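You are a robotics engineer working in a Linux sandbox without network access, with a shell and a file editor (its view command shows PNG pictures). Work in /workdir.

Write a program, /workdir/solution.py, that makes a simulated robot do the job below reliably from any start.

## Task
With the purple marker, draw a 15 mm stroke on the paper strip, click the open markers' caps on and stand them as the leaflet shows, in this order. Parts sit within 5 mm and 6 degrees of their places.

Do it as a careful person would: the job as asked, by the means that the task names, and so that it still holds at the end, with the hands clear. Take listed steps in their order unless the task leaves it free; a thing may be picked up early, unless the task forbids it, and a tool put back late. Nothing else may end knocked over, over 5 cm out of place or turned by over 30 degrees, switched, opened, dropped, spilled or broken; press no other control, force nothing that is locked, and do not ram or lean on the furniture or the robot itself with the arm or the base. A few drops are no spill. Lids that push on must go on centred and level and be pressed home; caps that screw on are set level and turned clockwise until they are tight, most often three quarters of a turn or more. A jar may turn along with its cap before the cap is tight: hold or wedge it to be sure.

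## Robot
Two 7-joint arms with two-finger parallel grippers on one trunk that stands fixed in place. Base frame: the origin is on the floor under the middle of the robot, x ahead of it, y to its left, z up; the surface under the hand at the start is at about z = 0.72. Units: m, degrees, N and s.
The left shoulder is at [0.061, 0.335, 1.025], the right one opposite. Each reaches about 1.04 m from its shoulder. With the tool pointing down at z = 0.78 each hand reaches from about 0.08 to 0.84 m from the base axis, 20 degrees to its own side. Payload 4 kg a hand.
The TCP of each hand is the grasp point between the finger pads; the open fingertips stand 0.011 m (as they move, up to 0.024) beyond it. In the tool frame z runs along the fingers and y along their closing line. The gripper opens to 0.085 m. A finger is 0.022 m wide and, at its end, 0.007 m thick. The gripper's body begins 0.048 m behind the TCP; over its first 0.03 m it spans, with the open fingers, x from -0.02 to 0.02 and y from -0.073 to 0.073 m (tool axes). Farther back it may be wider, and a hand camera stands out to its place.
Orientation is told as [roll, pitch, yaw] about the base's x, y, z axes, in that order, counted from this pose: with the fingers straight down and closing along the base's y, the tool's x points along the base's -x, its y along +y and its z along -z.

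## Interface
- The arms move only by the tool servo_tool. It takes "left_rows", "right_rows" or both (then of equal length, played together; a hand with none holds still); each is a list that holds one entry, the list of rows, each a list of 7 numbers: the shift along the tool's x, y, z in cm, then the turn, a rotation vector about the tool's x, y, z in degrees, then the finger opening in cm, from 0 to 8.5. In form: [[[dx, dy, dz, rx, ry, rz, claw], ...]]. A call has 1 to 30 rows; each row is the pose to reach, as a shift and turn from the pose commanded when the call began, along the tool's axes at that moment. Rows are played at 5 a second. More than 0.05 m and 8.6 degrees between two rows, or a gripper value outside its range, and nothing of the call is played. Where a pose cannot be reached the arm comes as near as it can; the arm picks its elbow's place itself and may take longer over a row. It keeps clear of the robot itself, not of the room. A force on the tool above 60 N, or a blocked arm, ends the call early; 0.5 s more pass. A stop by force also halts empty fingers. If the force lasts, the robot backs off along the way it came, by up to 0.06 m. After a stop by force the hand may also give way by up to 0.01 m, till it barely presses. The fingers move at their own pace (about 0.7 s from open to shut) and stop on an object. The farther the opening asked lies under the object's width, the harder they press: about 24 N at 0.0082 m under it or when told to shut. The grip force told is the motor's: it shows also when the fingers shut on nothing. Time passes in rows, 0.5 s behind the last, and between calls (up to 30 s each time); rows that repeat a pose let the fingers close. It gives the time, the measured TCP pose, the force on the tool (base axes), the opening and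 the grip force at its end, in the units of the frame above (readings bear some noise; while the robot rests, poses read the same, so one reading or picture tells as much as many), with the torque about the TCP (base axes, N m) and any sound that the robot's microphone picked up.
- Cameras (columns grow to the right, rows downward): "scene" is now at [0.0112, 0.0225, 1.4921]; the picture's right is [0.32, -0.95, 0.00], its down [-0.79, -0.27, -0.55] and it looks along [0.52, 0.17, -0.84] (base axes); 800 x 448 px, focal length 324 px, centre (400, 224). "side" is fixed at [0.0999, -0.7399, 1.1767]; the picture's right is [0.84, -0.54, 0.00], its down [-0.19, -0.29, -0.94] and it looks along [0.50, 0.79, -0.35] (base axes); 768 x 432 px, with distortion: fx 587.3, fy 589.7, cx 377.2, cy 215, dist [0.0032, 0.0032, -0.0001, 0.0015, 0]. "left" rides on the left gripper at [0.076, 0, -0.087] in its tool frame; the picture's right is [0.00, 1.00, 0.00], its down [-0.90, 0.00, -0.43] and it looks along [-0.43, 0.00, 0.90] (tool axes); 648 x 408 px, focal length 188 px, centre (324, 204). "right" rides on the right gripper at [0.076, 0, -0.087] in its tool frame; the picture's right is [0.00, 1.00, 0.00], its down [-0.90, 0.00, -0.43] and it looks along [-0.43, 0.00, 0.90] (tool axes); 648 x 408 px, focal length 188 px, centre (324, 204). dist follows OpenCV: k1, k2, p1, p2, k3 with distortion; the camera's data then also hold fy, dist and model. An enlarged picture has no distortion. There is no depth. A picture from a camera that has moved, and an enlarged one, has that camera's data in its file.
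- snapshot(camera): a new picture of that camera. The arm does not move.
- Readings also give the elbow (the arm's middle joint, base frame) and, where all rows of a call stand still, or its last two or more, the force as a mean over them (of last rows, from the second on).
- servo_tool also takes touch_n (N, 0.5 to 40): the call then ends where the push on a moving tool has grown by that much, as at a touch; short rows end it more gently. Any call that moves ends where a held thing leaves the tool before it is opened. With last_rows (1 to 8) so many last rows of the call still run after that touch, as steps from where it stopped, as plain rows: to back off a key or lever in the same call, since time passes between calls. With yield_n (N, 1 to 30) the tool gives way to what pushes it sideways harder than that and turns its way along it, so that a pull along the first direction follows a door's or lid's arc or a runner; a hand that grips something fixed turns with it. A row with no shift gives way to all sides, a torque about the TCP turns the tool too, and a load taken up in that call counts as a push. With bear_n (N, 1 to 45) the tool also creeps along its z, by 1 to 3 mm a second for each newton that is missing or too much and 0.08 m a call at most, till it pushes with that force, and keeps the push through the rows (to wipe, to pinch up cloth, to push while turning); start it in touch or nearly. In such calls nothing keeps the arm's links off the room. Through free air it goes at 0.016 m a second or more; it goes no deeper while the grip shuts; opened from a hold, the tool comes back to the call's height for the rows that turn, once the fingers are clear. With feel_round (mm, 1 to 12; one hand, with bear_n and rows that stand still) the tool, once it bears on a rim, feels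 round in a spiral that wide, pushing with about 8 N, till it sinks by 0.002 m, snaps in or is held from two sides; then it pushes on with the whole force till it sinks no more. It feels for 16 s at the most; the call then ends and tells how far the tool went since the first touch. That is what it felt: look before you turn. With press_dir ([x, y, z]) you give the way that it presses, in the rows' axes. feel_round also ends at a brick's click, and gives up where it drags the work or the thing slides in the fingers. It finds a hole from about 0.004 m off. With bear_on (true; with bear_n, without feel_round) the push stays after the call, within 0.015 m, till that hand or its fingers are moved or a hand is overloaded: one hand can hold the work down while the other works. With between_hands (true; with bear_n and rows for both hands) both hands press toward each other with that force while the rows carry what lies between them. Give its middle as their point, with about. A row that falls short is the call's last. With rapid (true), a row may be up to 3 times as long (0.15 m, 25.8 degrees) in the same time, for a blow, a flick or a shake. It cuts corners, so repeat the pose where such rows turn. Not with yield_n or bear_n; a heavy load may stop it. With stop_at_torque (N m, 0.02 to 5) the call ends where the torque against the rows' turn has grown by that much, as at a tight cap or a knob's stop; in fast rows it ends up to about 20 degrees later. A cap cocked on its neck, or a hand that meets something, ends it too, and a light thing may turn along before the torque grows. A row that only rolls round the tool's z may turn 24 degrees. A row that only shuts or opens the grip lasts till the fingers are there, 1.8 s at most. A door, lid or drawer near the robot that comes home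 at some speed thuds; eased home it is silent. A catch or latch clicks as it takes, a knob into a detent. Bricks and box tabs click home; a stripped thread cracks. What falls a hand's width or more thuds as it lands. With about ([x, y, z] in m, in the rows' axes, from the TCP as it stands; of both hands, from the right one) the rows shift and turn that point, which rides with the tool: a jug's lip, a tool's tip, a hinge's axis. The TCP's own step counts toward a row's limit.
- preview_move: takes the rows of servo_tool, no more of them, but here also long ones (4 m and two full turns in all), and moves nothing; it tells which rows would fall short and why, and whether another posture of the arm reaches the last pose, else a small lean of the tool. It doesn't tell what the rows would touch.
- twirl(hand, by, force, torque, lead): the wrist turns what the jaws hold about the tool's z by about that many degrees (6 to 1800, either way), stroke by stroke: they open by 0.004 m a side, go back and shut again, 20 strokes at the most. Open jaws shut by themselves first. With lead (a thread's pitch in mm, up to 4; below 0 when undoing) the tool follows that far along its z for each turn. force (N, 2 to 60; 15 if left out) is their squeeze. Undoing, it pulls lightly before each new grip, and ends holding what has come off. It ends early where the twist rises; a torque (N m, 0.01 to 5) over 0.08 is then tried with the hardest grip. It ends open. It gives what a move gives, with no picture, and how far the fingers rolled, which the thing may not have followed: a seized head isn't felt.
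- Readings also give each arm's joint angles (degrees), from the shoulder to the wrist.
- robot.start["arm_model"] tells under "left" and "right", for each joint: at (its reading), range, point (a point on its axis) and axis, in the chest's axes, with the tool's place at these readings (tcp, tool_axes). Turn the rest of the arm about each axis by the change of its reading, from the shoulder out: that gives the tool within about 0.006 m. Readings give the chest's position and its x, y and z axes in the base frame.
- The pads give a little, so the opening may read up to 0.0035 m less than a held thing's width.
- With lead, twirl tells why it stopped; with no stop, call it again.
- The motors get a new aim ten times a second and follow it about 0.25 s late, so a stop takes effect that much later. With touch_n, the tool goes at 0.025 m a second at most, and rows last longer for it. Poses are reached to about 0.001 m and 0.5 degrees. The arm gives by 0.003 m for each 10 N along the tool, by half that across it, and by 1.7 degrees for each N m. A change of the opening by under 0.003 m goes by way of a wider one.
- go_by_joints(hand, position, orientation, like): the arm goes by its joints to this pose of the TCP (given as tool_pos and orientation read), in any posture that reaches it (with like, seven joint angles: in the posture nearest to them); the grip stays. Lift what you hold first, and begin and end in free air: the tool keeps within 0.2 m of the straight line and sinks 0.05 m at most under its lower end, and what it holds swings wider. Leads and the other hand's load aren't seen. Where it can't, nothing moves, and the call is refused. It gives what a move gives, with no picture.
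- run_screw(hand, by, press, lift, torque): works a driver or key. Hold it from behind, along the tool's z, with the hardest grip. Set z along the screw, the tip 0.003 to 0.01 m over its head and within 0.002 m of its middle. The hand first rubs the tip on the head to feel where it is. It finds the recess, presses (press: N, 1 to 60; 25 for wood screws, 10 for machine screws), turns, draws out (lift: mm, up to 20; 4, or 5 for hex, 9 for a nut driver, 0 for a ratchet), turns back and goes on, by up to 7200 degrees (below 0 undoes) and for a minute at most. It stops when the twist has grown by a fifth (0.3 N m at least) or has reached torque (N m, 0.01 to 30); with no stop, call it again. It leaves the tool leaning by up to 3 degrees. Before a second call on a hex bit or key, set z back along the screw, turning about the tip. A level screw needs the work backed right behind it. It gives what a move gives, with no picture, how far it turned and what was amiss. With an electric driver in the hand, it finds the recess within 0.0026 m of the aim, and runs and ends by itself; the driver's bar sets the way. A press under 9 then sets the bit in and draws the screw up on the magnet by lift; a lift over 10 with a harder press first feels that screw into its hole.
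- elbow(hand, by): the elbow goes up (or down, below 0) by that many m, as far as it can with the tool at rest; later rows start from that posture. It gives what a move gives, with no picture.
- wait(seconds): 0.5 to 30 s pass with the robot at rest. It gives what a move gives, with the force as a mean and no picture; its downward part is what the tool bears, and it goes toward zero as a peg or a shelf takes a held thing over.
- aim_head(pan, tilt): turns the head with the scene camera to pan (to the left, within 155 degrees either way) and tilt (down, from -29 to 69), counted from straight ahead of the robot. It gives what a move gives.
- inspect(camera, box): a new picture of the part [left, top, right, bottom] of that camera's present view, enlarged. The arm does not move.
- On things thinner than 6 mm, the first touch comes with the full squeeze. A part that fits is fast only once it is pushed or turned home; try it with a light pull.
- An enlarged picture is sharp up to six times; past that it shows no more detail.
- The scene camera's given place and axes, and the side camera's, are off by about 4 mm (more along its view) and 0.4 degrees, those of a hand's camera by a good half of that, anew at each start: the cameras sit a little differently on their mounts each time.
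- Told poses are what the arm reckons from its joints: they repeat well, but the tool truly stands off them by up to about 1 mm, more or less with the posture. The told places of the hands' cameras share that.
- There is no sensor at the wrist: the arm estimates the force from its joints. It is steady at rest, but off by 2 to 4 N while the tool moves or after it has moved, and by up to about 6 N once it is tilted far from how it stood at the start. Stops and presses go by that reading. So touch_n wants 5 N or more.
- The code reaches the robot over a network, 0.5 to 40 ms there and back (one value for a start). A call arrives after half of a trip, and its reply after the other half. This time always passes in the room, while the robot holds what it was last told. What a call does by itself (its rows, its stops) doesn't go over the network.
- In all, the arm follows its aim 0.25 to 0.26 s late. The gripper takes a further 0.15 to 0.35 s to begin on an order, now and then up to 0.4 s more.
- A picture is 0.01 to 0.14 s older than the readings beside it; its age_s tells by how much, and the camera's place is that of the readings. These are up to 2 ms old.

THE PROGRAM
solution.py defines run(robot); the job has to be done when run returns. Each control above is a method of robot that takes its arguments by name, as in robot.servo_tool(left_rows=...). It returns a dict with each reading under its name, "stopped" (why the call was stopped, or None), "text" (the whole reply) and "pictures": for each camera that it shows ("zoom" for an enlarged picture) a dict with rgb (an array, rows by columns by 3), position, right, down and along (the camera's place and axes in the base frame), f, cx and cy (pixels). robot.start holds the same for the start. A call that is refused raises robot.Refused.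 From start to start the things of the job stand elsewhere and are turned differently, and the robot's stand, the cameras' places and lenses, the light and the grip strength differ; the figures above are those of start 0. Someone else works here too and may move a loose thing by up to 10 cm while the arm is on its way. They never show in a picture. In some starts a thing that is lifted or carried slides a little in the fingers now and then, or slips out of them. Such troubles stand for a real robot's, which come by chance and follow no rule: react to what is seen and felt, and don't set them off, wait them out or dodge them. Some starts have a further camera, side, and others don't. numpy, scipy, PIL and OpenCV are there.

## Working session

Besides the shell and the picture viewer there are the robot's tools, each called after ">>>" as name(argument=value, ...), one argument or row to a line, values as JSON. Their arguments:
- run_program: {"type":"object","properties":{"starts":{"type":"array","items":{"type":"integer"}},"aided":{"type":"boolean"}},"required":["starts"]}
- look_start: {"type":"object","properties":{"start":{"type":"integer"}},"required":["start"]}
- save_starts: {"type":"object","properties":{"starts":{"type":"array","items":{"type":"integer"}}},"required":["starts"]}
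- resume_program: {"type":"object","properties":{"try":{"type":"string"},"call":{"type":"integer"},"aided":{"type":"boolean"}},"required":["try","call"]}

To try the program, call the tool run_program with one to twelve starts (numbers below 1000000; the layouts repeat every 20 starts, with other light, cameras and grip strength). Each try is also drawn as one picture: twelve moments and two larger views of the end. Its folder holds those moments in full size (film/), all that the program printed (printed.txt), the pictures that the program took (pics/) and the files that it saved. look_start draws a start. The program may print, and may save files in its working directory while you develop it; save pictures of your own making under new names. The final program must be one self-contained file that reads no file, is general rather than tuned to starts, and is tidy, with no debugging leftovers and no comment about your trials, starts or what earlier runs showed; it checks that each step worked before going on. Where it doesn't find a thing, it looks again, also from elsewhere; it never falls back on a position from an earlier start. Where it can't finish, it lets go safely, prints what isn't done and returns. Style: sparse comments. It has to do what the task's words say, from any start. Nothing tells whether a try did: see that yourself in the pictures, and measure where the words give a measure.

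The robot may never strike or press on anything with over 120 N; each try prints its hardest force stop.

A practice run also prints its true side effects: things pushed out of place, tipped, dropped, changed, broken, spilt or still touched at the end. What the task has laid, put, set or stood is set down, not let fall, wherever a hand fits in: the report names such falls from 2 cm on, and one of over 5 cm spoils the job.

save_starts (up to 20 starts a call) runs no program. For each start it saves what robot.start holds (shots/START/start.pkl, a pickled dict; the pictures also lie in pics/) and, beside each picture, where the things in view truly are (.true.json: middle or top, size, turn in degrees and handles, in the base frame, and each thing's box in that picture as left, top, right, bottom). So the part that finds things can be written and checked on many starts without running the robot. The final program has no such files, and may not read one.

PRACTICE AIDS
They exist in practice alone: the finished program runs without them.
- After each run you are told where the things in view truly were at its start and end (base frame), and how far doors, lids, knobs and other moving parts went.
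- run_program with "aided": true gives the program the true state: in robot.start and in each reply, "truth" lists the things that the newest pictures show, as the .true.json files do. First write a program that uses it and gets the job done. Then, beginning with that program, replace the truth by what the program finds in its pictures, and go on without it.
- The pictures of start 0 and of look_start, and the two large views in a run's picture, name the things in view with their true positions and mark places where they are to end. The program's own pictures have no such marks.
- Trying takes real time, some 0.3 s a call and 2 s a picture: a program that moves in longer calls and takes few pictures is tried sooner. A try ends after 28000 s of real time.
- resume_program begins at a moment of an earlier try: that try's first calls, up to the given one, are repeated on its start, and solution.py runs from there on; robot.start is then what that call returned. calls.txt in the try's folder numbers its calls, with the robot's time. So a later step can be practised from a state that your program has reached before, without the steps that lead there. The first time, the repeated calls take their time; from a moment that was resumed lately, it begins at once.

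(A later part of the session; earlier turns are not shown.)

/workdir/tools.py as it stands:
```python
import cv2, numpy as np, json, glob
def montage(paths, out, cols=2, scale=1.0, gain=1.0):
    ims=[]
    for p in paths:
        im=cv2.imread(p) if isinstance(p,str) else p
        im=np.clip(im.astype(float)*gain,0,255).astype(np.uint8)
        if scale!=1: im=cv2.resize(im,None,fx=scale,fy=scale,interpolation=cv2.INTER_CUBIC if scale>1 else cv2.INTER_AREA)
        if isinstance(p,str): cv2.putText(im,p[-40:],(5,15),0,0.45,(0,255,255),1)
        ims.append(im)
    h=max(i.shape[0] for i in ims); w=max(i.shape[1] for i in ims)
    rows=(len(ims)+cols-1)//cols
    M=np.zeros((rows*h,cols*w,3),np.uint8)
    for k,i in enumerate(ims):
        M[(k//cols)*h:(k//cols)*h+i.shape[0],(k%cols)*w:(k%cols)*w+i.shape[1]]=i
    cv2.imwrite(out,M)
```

View /workdir/tmp/side0.png

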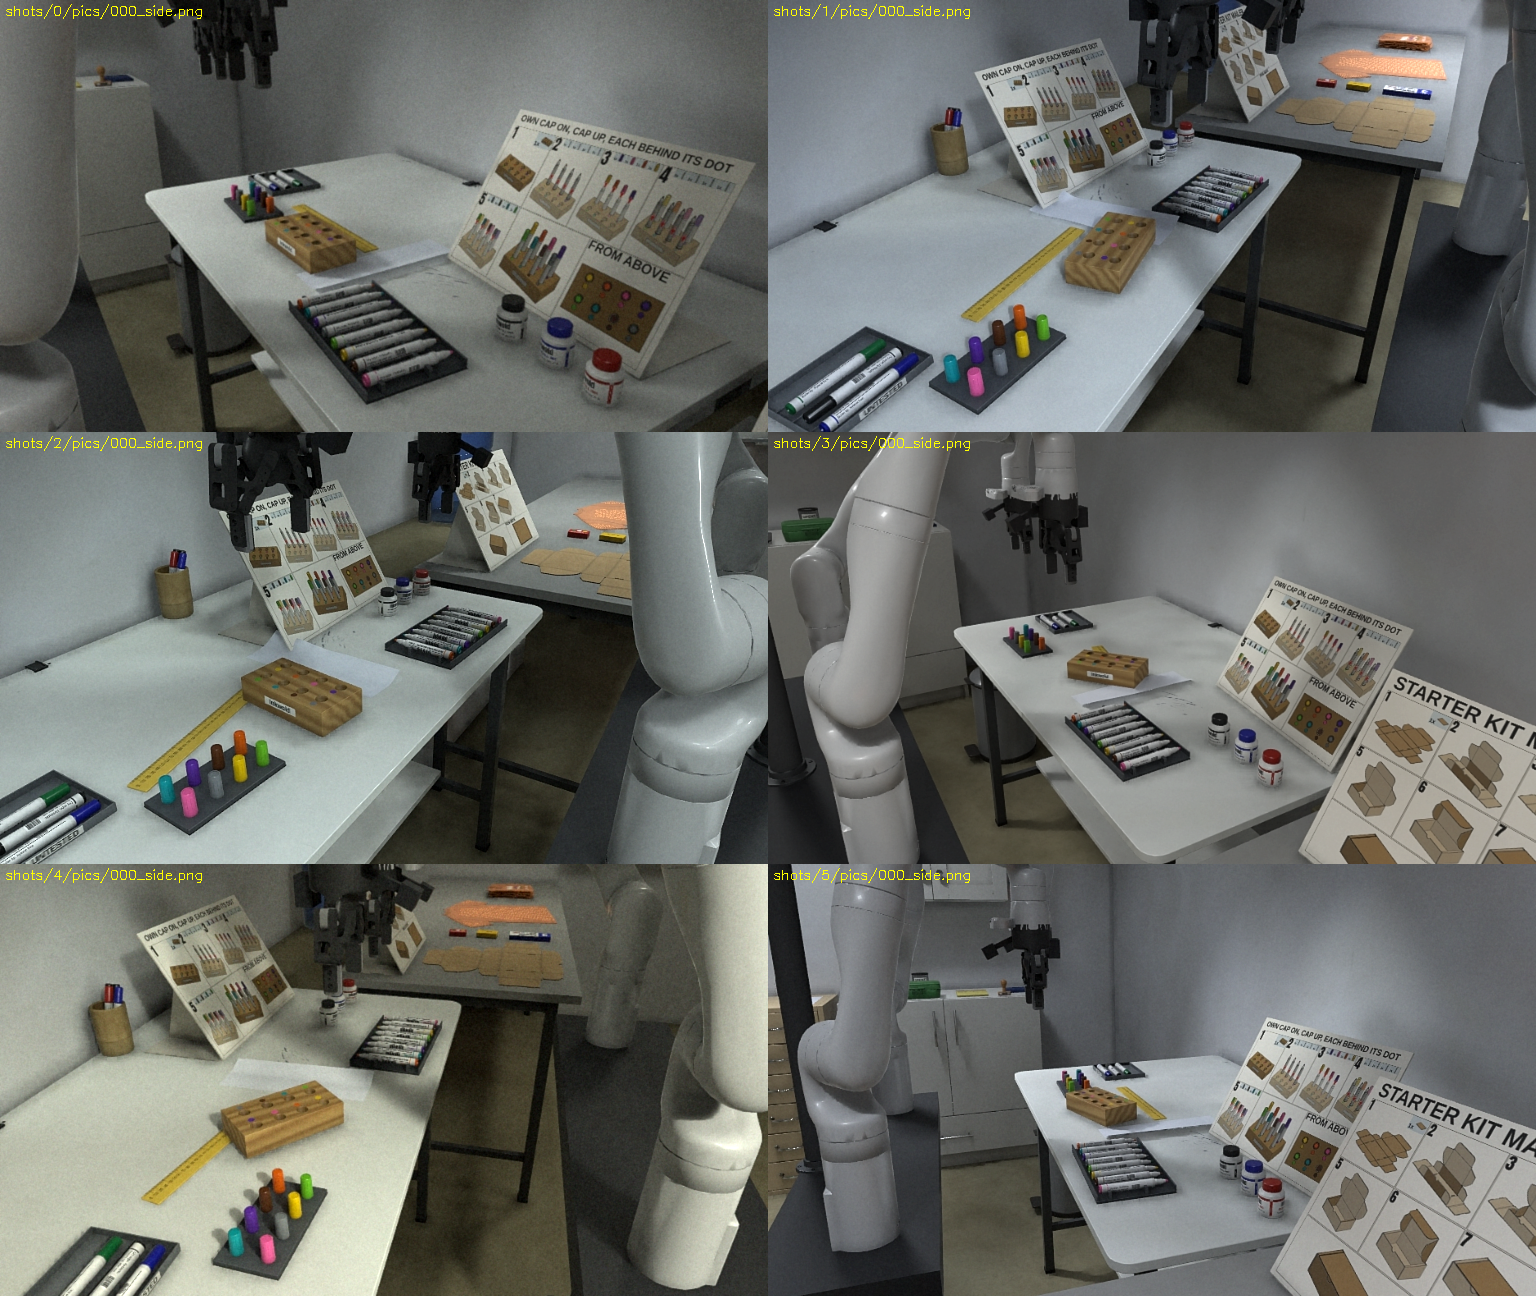

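```bash
cd /workdir; grep -E "^---|paper|stand|purple marker|brown marker cap|grey marker cap" tmp/layouts.txt | cut -c1-200
```

```text
--- 0
   purple marker [0.485, -0.075, 0.738] [0.016, 0.016, 0.132] -94.0 90 [0.727, 0.748] 
   paper strip [0.625, 0.072, 0.724] None None None None [[0.774, 0.028, 0.733], [0.773, 0.123, 0.721], [0.476, 0.118, 0.722], [0.477, 0.024, 0.736]]
   bamboo stand [0.54, 0.195, 0.743] [0.184, 0.096, 0.046] -87.0 0 [0.72, 0.766] 
   purple marker cap [0.563, 0.507, 0.745] [0.017, 0.017, 0.034] -94.0 0 [0.728, 0.762] 
--- 1
   purple marker [0.566, -0.268, 0.738] [0.016, 0.016, 0.132] -94.0 90 [0.727, 0.748] 
   paper strip [0.725, -0.128, 0.724] None None None None [[0.869, -0.168, 0.747], [0.872, -0.077, 0.727], [0.576, -0.082, 0.722], [0.578, -0.175, 0.739]]
   bamboo stand [0.624, 0.001, 0.743] [0.184, 0.096, 0.046] 99.0 0 [0.72, 0.766] 
   purple marker cap [0.653, 0.312, 0.745] [0.017, 0.017, 0.034] -94.0 0 [0.728, 0.762] 
--- 2
   purple marker [0.528, -0.128, 0.738] [0.016, 0.016, 0.132] -94.0 90 [0.727, 0.748] 
   paper strip [0.676, 0.077, 0.724] None None None None [[0.826, 0.119, 0.72], [0.53, 0.13, 0.722], [0.526, 0.036, 0.735], [0.822, 0.029, 0.746]]
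   bamboo stand [0.615, 0.212, 0.743] [0.184, 0.096, 0.046] 173.0 0 [0.72, 0.767] 
   purple marker cap [0.609, 0.453, 0.745] [0.017, 0.017, 0.034] -94.0 0 [0.728, 0.762] 
--- 3
   purple marker [0.539, -0.126, 0.738] [0.016, 0.016, 0.132] -89.0 90 [0.727, 0.748] 
   paper strip [0.676, 0.023, 0.726] None None None None [[0.826, -0.02, 0.734], [0.822, 0.075, 0.72], [0.526, 0.066, 0.723], [0.529, -0.026, 0.744]]
   bamboo stand [0.656, 0.123, 0.745] [0.184, 0.096, 0.046] -52.0 1 [0.72, 0.769] 
   purple marker cap [0.576, 0.46, 0.745] [0.017, 0.017, 0.034] -89.0 0 [0.728, 0.762] 
--- 4
   purple marker [0.512, -0.195, 0.738] [0.016, 0.016, 0.132] -93.0 90 [0.727, 0.748] 
   paper strip [0.675, -0.027, 0.724] None None None None [[0.824, -0.072, 0.733], [0.823, 0.023, 0.72], [0.526, 0.019, 0.72], [0.527, -0.074, 0.738]]
   bamboo stand [0.635, 0.141, 0.745] [0.184, 0.096, 0.046] 50.0 1 [0.72, 0.769] 
   purple marker cap [0.581, 0.387, 0.745] [0.017, 0.017, 0.034] -93.0 0 [0.728, 0.762] 
--- 5
   purple marker [0.508, -0.132, 0.738] [0.016, 0.016, 0.132] -92.0 90 [0.727, 0.748] 
   paper strip [0.675, 0.023, 0.724] None None None None [[0.824, -0.022, 0.733], [0.823, 0.073, 0.72], [0.526, 0.069, 0.72], [0.527, -0.024, 0.738]]
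   bamboo stand [0.561, 0.176, 0.743] [0.184, 0.096, 0.046] 109.0 0 [0.72, 0.766] 
   purple marker cap [0.574, 0.451, 0.745] [0.017, 0.017, 0.034] -92.0 0 [0.728, 0.762] 
--- 6
   purple marker [0.529, -0.279, 0.738] [0.016, 0.016, 0.132] -90.0 90 [0.727, 0.748] 
   paper strip [0.675, -0.078, 0.728] None None None None [[0.824, -0.12, 0.742], [0.821, -0.026, 0.724], [0.526, -0.034, 0.724], [0.536, -0.114, 0.769]]
   bamboo stand [0.628, -0.004, 0.743] [0.184, 0.096, 0.046] 104.0 0 [0.72, 0.767] 
   purple marker cap [0.573, 0.306, 0.745] [0.017, 0.017, 0.034] -90.0 0 [0.728, 0.762] 
--- 7
   purple marker [0.572, -0.124, 0.738] [0.016, 0.016, 0.132] -86.0 90 [0.727, 0.748] 
   paper strip [0.675, 0.023, 0.724] None None None None [[0.824, -0.022, 0.733], [0.823, 0.073, 0.72], [0.526, 0.069, 0.72], [0.527, -0.024, 0.738]]
   bamboo stand [0.629, 0.192, 0.745] [0.184, 0.096, 0.046] -174.0 1 [0.72, 0.769] 
   purple marker cap [0.578, 0.463, 0.745] [0.017, 0.017, 0.034] -86.0 0 [0.728, 0.762] 
--- 8
   purple marker [0.442, -0.237, 0.738] [0.016, 0.016, 0.132] -90.0 90 [0.727, 0.748] 
   paper strip [0.575, -0.077, 0.724] None None None None [[0.724, -0.122, 0.732], [0.723, -0.027, 0.721], [0.426, -0.032, 0.722], [0.427, -0.126, 0.735]]
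   bamboo stand [0.467, 0.002, 0.743] [0.184, 0.096, 0.046] -137.0 0 [0.72, 0.766] 
   purple marker cap [0.488, 0.348, 0.745] [0.017, 0.017, 0.034] -90.0 0 [0.728, 0.762] 
--- 9
   purple marker [0.593, -0.213, 0.738] [0.016, 0.016, 0.132] -91.0 90 [0.727, 0.748] 
   paper strip [0.715, -0.023, 0.724] None None None None [[0.866, 0.02, 0.72], [0.569, 0.031, 0.722], [0.565, -0.063, 0.735], [0.861, -0.067, 0.75]]
   bamboo stand [0.691, 0.163, 0.745] [0.184, 0.096, 0.046] -9.0 1 [0.72, 0.769] 
   purple marker cap [0.646, 0.372, 0.745] [0.017, 0.017, 0.034] -91.0 0 [0.728, 0.762] 
--- 10
   purple marker [0.518, -0.216, 0.738] [0.016, 0.016, 0.132] -88.0 90 [0.727, 0.748] 
   paper strip [0.625, -0.028, 0.726] None None None None [[0.774, -0.071, 0.741], [0.773, 0.023, 0.724], [0.476, 0.018, 0.72], [0.477, -0.075, 0.738]]
   bamboo stand [0.572, 0.063, 0.745] [0.184, 0.096, 0.046] -23.0 1 [0.72, 0.769] 
   purple marker cap [0.545, 0.37, 0.745] [0.017, 0.017, 0.034] -88.0 0 [0.728, 0.762] 
--- 11
   purple marker [0.454, -0.086, 0.738] [0.016, 0.016, 0.132] -88.0 90 [0.727, 0.748] 
   paper strip [0.575, 0.073, 0.724] None None None None [[0.723, 0.031, 0.742], [0.723, 0.122, 0.72], [0.426, 0.119, 0.722], [0.426, 0.026, 0.736]]
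   bamboo stand [0.496, 0.181, 0.745] [0.184, 0.096, 0.046] -19.0 1 [0.72, 0.769] 
   purple marker cap [0.473, 0.5, 0.745] [0.017, 0.017, 0.034] -88.0 0 [0.728, 0.762] 
--- 12
   purple marker [0.549, -0.07, 0.738] [0.016, 0.016, 0.132] -90.0 90 [0.727, 0.748] 
   paper strip [0.675, 0.072, 0.726] None None None None [[0.823, 0.025, 0.737], [0.824, 0.119, 0.72], [0.527, 0.121, 0.72], [0.526, 0.029, 0.742]]
   bamboo stand [0.644, 0.211, 0.743] [0.184, 0.096, 0.046] 73.0 1 [0.72, 0.767] 
   purple marker cap [0.589, 0.516, 0.745] [0.017, 0.017, 0.034] -90.0 0 [0.728, 0.762] 
--- 13
   purple marker [0.598, -0.187, 0.738] [0.016, 0.016, 0.132] -91.0 90 [0.727, 0.748] 
   paper strip [0.725, -0.028, 0.724] None None None None [[0.874, -0.072, 0.733], [0.873, 0.023, 0.721], [0.576, 0.018, 0.722], [0.577, -0.076, 0.736]]
   bamboo stand [0.596, 0.085, 0.743] [0.184, 0.096, 0.046] -24.0 0 [0.72, 0.766] 
   purple marker cap [0.654, 0.397, 0.745] [0.017, 0.017, 0.034] -91.0 0 [0.728, 0.762] 
--- 14
   purple marker [0.531, -0.146, 0.738] [0.016, 0.016, 0.132] -90.0 90 [0.727, 0.748] 
   paper strip [0.675, 0.023, 0.724] None None None None [[0.824, -0.022, 0.733], [0.823, 0.073, 0.72], [0.526, 0.069, 0.72], [0.527, -0.024, 0.738]]
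   bamboo stand [0.561, 0.212, 0.743] [0.184, 0.096, 0.046] 76.0 0 [0.72, 0.766] 
   purple marker cap [0.578, 0.439, 0.745] [0.017, 0.017, 0.034] -91.0 0 [0.728, 0.762] 
--- 15
   purple marker [0.568, -0.157, 0.738] [0.016, 0.016, 0.132] -95.0 90 [0.727, 0.748] 
   paper strip [0.724, 0.023, 0.724] None None None None [[0.874, -0.021, 0.735], [0.872, 0.073, 0.72], [0.575, 0.069, 0.72], [0.577, -0.025, 0.738]]
   bamboo stand [0.606, 0.134, 0.743] [0.184, 0.096, 0.046] -11.0 0 [0.72, 0.766] 
   purple marker cap [0.66, 0.423, 0.745] [0.017, 0.017, 0.034] -95.0 0 [0.728, 0.762] 
--- 16
   purple marker [0.529, -0.164, 0.738] [0.016, 0.016, 0.132] -88.0 90 [0.727, 0.748] 
   paper strip [0.625, 0.023, 0.724] None None None None [[0.774, -0.022, 0.733], [0.773, 0.073, 0.72], [0.476, 0.069, 0.72], [0.477, -0.024, 0.738]]
   bamboo stand [0.492, 0.143, 0.743] [0.184, 0.096, 0.046] 36.0 0 [0.72, 0.766] 
   purple marker cap [0.552, 0.423, 0.745] [0.017, 0.017, 0.034] -88.0 0 [0.728, 0.762] 
--- 17
   purple marker [0.527, -0.198, 0.738] [0.016, 0.016, 0.132] -92.0 90 [0.727, 0.748] 
   paper strip [0.675, -0.028, 0.724] None None None None [[0.824, -0.073, 0.733], [0.822, 0.022, 0.72], [0.525, 0.017, 0.722], [0.527, -0.076, 0.735]]
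   bamboo stand [0.548, 0.074, 0.743] [0.184, 0.096, 0.046] -126.0 0 [0.72, 0.766] 
   purple marker cap [0.586, 0.386, 0.745] [0.017, 0.017, 0.034] -92.0 0 [0.728, 0.762] 
--- 18
   purple marker [0.6, -0.141, 0.738] [0.016, 0.016, 0.132] -89.0 90 [0.727, 0.748] 
   paper strip [0.725, 0.023, 0.724] None None None None [[0.875, -0.021, 0.734], [0.873, 0.074, 0.72], [0.576, 0.068, 0.722], [0.578, -0.025, 0.738]]
   bamboo stand [0.607, 0.128, 0.743] [0.184, 0.096, 0.046] 111.0 0 [0.72, 0.766] 
   purple marker cap [0.629, 0.445, 0.745] [0.017, 0.017, 0.034] -89.0 0 [0.728, 0.762] 
--- 19
   purple marker [0.635, -0.245, 0.738] [0.016, 0.016, 0.132] -88.0 90 [0.727, 0.748] 
   paper strip [0.725, -0.077, 0.724] None None None None [[0.874, -0.122, 0.733], [0.873, -0.027, 0.72], [0.576, -0.032, 0.72], [0.577, -0.124, 0.738]]
   bamboo stand [0.642, 0.077, 0.744] [0.184, 0.096, 0.046] 157.0 1 [0.72, 0.769] 
   purple marker cap [0.662, 0.342, 0.745] [0.017, 0.017, 0.034] -88.0 0 [0.728, 0.762] 
```

View /workdir/tmp/side1.png

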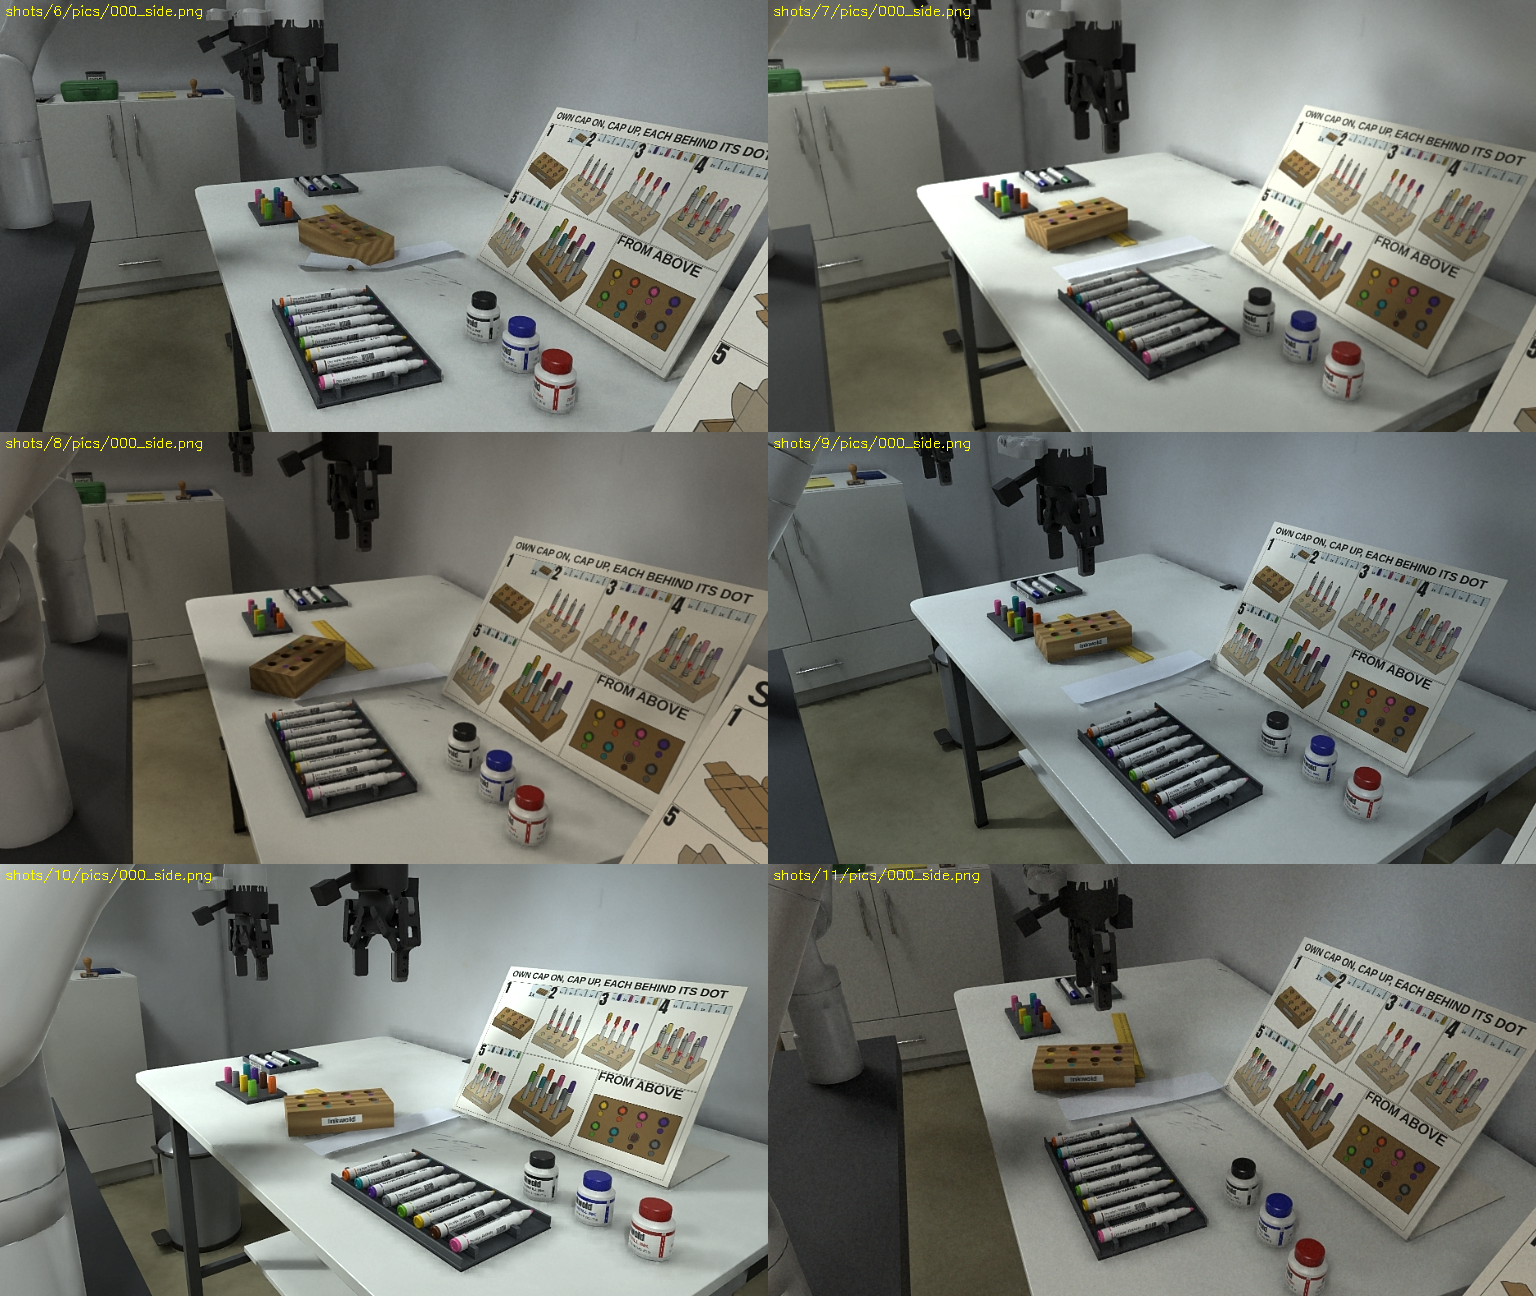

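View /workdir/tmp/side2.png

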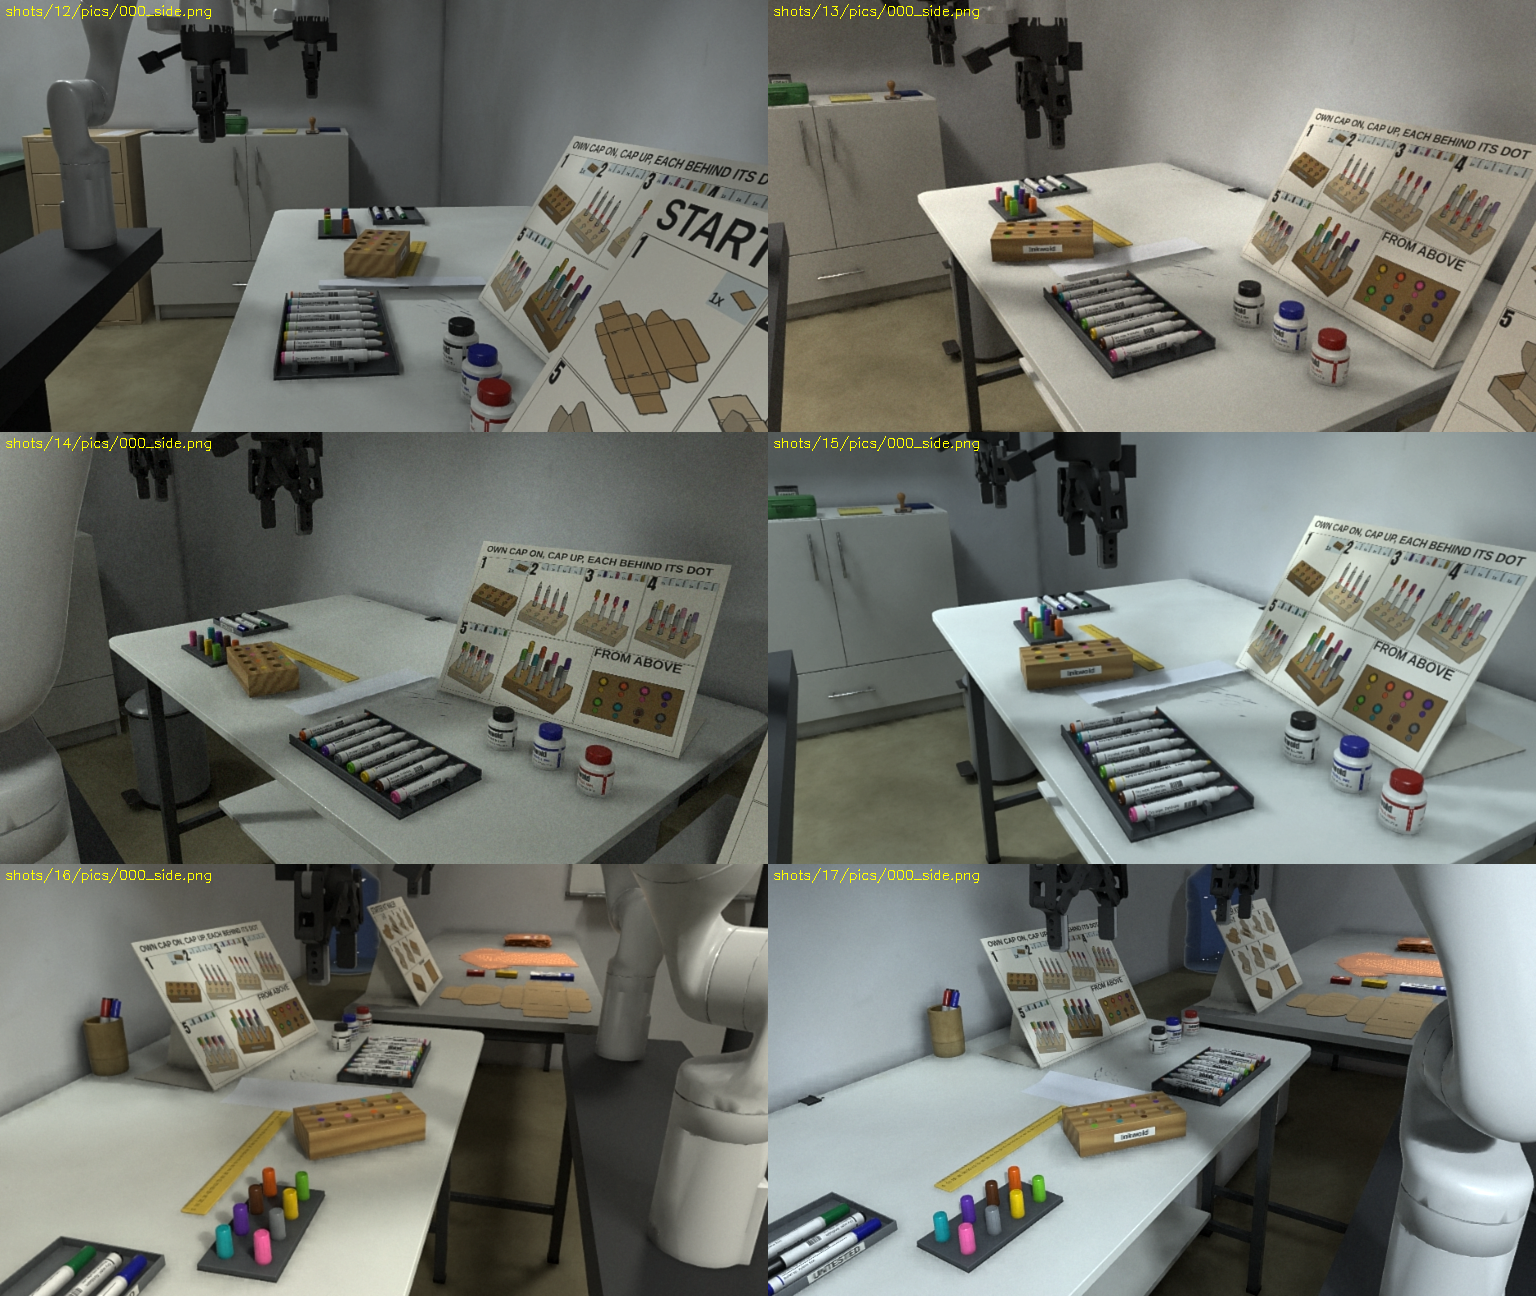

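```bash
cd /workdir; cat > base.py <<'E'
import numpy as np, cv2
from scipy.spatial.transform import Rotation as Rot
R0 = np.diag([-1.0, 1.0, -1.0])
def rpy_to_R(rpy): return Rot.from_euler('xyz', rpy, degrees=True).as_matrix() @ R0
def R_to_rpy(R): return Rot.from_matrix(R @ R0).as_euler('xyz', degrees=True)
class Arm:
    def __init__(s, robot, name):
        s.robot, s.name = robot, name
        s.take(robot.start); s.p, s.R, s.claw = s.pos.copy(), s.rot.copy(), min(8.5, s.gap*100)
    def take(s, r):
        n=s.name; s.last=r
        s.pos=np.array(r[n+'_tool_pos']); s.rot=rpy_to_R(r[n+'_orientation']); s.gap=r[n+'_finger_gap']; s.force=np.array(r[n+'_contact_force'])
    def move(s, p=None, R=None, claw=None, step=0.04, turn=8.0, hold=0, **kw):
        p=s.p if p is None else np.array(p,float); R=s.R if R is None else R; claw=s.claw if claw is None else claw
        while True:
            d=s.R.T@(p-s.p); rv=Rot.from_matrix(s.R.T@R).as_rotvec(degrees=True)
            n=max(1,int(np.ceil(max(np.linalg.norm(d)/step,np.linalg.norm(rv)/turn))))
            m=min(n,30-hold)
            rows=[[*map(float,d*100*k/n),*map(float,rv*k/n),float(claw)] for k in range(1,m+1)]
            if m==n: rows+= [rows[-1]]*hold
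            r=s.robot.servo_tool(**{s.name+'_rows':[rows]},**kw); s.take(r); s.claw=claw
            if r['stopped']:
                s.p,s.R=s.pos.copy(),s.rot.copy(); return r
            s.p=s.p+s.R@d*m/n; s.R=s.R@Rot.from_rotvec(rv*m/n,degrees=True).as_matrix()
            if m==n: return r
def project(pic,P):
    d=np.asarray(P,float)-pic['position']; z=d@pic['along']
    return np.stack([pic['cx']+pic['f']*(d@pic['right'])/z,pic['cy']+pic['f']*(d@pic['down'])/z],-1)
def zoom_at(robot,cam,pic,P,w,h=None):
    u,v=project(pic,P); h=h or w*pic['rgb'].shape[0]/pic['rgb'].shape[1]
    return robot.inspect(camera=cam,box=[int(u-w/2),int(v-h/2),int(u+w/2),int(v+h/2)])
E
cat > body.py <<'E'
def run(robot):
    L,Rr=Arm(robot,'left'),Arm(robot,'right')
    r=robot.inspect(camera='side',box=[440,100,768,390]); print(r['text']); print({k:(v if k!='rgb' else v.shape) for k,v in r['pictures']['zoom'].items()})
    r=Rr.move([0.60,-0.15,0.98],rpy_to_R([0,-65,-25])); print(r['text']); print(r['pictures'].keys())
    r=robot.snapshot(camera='right'); print(r['text'])
    robot.inspect(camera='right',box=[200,60,460,260])
    Rr.move([0.50,-0.12,0.90],rpy_to_R([0,0,0]))
    r=Rr.move([0.55,-0.12,0.84],rpy_to_R([0,0,0]))
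    pic=robot.snapshot(camera='right')['pictures']['right']
    zoom_at(robot,'right',pic,[0.485,-0.12,0.738],300)
    zoom_at(robot,'right',pic,[0.54,-0.09,0.738],108)
    zoom_at(robot,'right',pic,[0.43,-0.09,0.738],108)
    Rr.move([0.50,-0.3,0.95])
    L.move([0.60,0.195,0.87])
    pic=robot.snapshot(camera='left')['pictures']['left']
    zoom_at(robot,'left',pic,[0.54,0.195,0.766],230)
    L.move([0.59,0.49,0.86])
    pic=robot.snapshot(camera='left')['pictures']['left']
    zoom_at(robot,'left',pic,[0.54,0.49,0.745],200)
    L.move([0.66,0.07,0.87])
    pic=robot.snapshot(camera='left')['pictures']['left']
    zoom_at(robot,'left',pic,[0.62,0.07,0.72],400)
    robot.inspect(camera='side',box=[280,270,480,410])
    robot.inspect(camera='side',box=[210,160,338,232])
E
cat base.py body.py > solution.py
```

```text
(no output)
```

>>> run_program(
  starts=[0],
  aided=true,
)

```text
start 0: the program ran to its end; ended at 17 s after 22 calls; force stops 0; side effects: none; picture: runs/002_start0/film.png
truly, at the start (base frame, m): purple marker middle [0.485, -0.075, 0.738], turned -94.0 degrees; paper strip middle [0.625, 0.072, 0.724], its own corners [[0.476, 0.118, 0.722], [0.477, 0.024, 0.736], [0.774, 0.028, 0.733], [0.773, 0.123, 0.721]], 100% lying open; bamboo stand middle [0.54, 0.195, 0.743], turned -87.0 degrees; yellow marker middle [0.479, -0.168, 0.738], turned -94.0 degrees; orange marker middle [0.488, -0.013, 0.738], turned -93.0 degrees; pink marker middle [0.475, -0.23, 0.738], turned -94.0 degrees; lime marker middle [0.481, -0.137, 0.738], turned -94.0 degrees; teal marker middle [0.487, -0.044, 0.738], turned -94.0 degrees; brown marker middle [0.477, -0.197, 0.738], turned -94.0 degrees; grey marker middle [0.483, -0.106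, 0.738], turned -93.0 degrees; yellow marker cap middle [0.516, 0.467, 0.745], turned -94.0 degrees; orange marker cap middle [0.558, 0.423, 0.745], turned -94.0 degrees; pink marker cap middle [0.521, 0.551, 0.745], turned -94.0 degrees; purple marker cap middle [0.563, 0.507, 0.745], turned -94.0 degrees; lime marker cap middle [0.514, 0.426, 0.745], turned -94.0 degrees; teal marker cap middle [0.565, 0.549, 0.745], turned -94.0 degrees
truly, at the end (base frame, m): purple marker middle [0.485, -0.075, 0.738], turned -94.0 degrees; paper strip middle [0.625, 0.072, 0.724], its own corners [[0.476, 0.118, 0.722], [0.477, 0.024, 0.736], [0.774, 0.028, 0.733], [0.773, 0.123, 0.721]], 100% lying open; bamboo stand middle [0.54, 0.195, 0.743], turned -87.0 degrees; yellow marker middle [0.479, -0.168, 0.738], turned -94.0 degrees; orange marker middle [0.488, -0.013, 0.738], turned -93.0 degrees; pink marker middle [0.475, -0.23, 0.738], turned -94.0 degrees; lime marker middle [0.481, -0.137, 0.738], turned -94.0 degrees; teal marker middle [0.487, -0.044, 0.738], turned -94.0 degrees; brown marker middle [0.477, -0.197, 0.738], turned -94.0 degrees; grey marker middle [0.483, -0.106, 0.738], turned -93.0 degrees; yellow marker cap middle [0.516, 0.467, 0.745], turned -94.0 degrees; orange marker cap middle [0.558, 0.423, 0.745], turned -94.0 degrees; pink marker cap middle [0.521, 0.551, 0.745], turned -94.0 degrees; purple marker cap middle [0.563, 0.507, 0.745], turned -94.0 degrees; lime marker cap middle [0.514, 0.426, 0.745], turned -94.0 degrees; teal marker cap middle [0.565, 0.549, 0.745], turned -94.0 degrees
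1.51 times; it has an f, cx and cy of its own
{'position': array([ 0.0999, -0.7399,  1.1767]), 'right': array([ 0.8448, -0.535 ,  0.    ]), 'down': array([-0.1866, -0.2946, -0.9372]), 'along': array([ 0.5014,  0.7918, -0.3487]), 'f': 885.4, 'cx': 176.5, 'cy': 172.5, 'age_s': 0.08, 'rgb': (435, 768, 3)}
t: 2.5
left_tool_pos: [0.4587, 0.4274, 1.0396]
left_orientation: [0.0, 0.0, 0.0]
left_contact_force: [0.2, 0.8, 0.5]
left_ft_torque: [-0.22, 0.02, -0.07]
left_finger_gap: 0.0851
left_gripper_force: 0.1
left_joint angles: [12.5, 16.0, 35.1, 91.4, -9.4, 75.6, -156.1]
left_elbow: [0.178, 0.311, 1.4279]
right_tool_pos: [0.6005, -0.1502, 0.9799]
right_orientation: [-0.2, -64.8, -24.9]
right_contact_force: [-0.1, 1.3, -0.1]
right_ft_torque: [-0.02, -0.23, -0.19]
right_finger_gap: 0.0851
right_gripper_force: 0.1
right_joint angles: [85.4, 48.7, 62.2, 112.8, 60.4, 19.9, 54.9]
right_elbow: [0.0938, -0.012, 1.2979]
right joints allow a turn about the tool's z of: [350.0, -130.0]
chest position: [0.0002, -0.0001, 1.0248]
chest axes: [[1.0, 0.0, 0.0], [0.0, 1.0, 0.0], [0.0, 0.0, 1.0]]
head pan, tilt: [18.5, 56.8]
dict_keys([])
taken
```

```bash
cd /workdir; ls runs/002_start0 runs/002_start0/pics; cat runs/002_start0/calls.txt | cut -c1-200; head -c 1500 runs/002_start0/printed.txt
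```

```text
runs/002_start0:
calls.txt
film
film.png
pics
printed.txt
solution.py

runs/002_start0/pics:
000_left.json
000_left.png
000_right.json
000_right.png
000_scene.json
000_scene.png
000_side.json
000_side.png
001_zoom.json
001_zoom.png
003_right.json
003_right.png
004_zoom.json
004_zoom.png
008_right.json
008_right.png
009_zoom.json
009_zoom.png
010_zoom.json
010_zoom.png
011_zoom.json
011_zoom.png
015_left.json
015_left.png
016_zoom.json
016_zoom.png
018_left.json
018_left.png
019_zoom.json
019_zoom.png
022_left.json
022_left.png
023_zoom.json
023_zoom.png
024_zoom.json
024_zoom.png
025_zoom.json
025_zoom.png
1 0.1 s inspect
2 2.5 s servo_tool
3 2.5 s snapshot
4 2.5 s inspect
5 5.1 s servo_tool
6 6.0 s servo_tool
7 6.0 s snapshot
8 6.0 s inspect
9 6.1 s inspect
10 6.1 s inspect
11 8.6 s servo_tool
12 11.1 s servo_tool
13 11.1 s snapshot
14 11.1 s inspect
15 13.3 s servo_tool
16 13.3 s snapshot
17 13.3 s inspect
18 16.7 s servo_tool
19 16.7 s snapshot
20 16.8 s inspect
21 16.8 s inspect
22 16.8 s inspect
1.51 times; it has an f, cx and cy of its own
{'position': array([ 0.0999, -0.7399,  1.1767]), 'right': array([ 0.8448, -0.535 ,  0.    ]), 'down': array([-0.1866, -0.2946, -0.9372]), 'along': array([ 0.5014,  0.7918, -0.3487]), 'f': 885.4, 'cx': 176.5, 'cy': 172.5, 'age_s': 0.08, 'rgb': (435, 768, 3)}
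t: 2.5
left_tool_pos: [0.4587, 0.4274, 1.0396]
left_orientation: [0.0, 0.0, 0.0]
left_contact_force: [0.2, 0.8, 0.5]
left_ft_torque: [-0.22, 0.02, -0.07]
left_finger_gap: 0.0851
left_gripper_force: 0.1
left_joint angles: [12.5, 16.0, 35.1, 91.4, -9.4, 75.6, -156.1]
left_elbow: [0.178, 0.311, 1.4279]
right_tool_pos: [0.6005, -0.1502, 0.9799]
right_orientation: [-0.2, -64.8, -24.9]
right_contact_force: [-0.1, 1.3, -0.1]
right_ft_torque: [-0.02, -0.23, -0.19]
right_finger_gap: 0.0851
right_gripper_force: 0.1
right_joint angles: [85.4, 48.7, 62.2, 112.8, 60.4, 19.9, 54.9]
right_elbow: [0.0938, -0.012, 1.2979]
right joints allow a turn about the tool's z of: [350.0, -130.0]
chest position: [0.0002, -0.0001, 1.0248]
chest axes: [[1.0, 0.0, 0.0], [0.0, 1.0, 0.0], [0.0, 0.0, 1.0]]
head pan, tilt: [18.5, 56.8]
dict_keys([])
taken
```

```bash
cd /workdir; python3 -c "
from tools import *
d='runs/002_start0/pics/'
montage([d+x+'.png' for x in ['003_right','004_zoom','008_right','009_zoom','010_zoom','011_zoom']],'tmp/a.png',2,1.2,1.4)
montage([d+x+'.png' for x in ['016_zoom','019_zoom','022_left','023_zoom','024_zoom','025_zoom']],'tmp/b.png',2,1.1,1.4)
"
```

```text
(no output)
```

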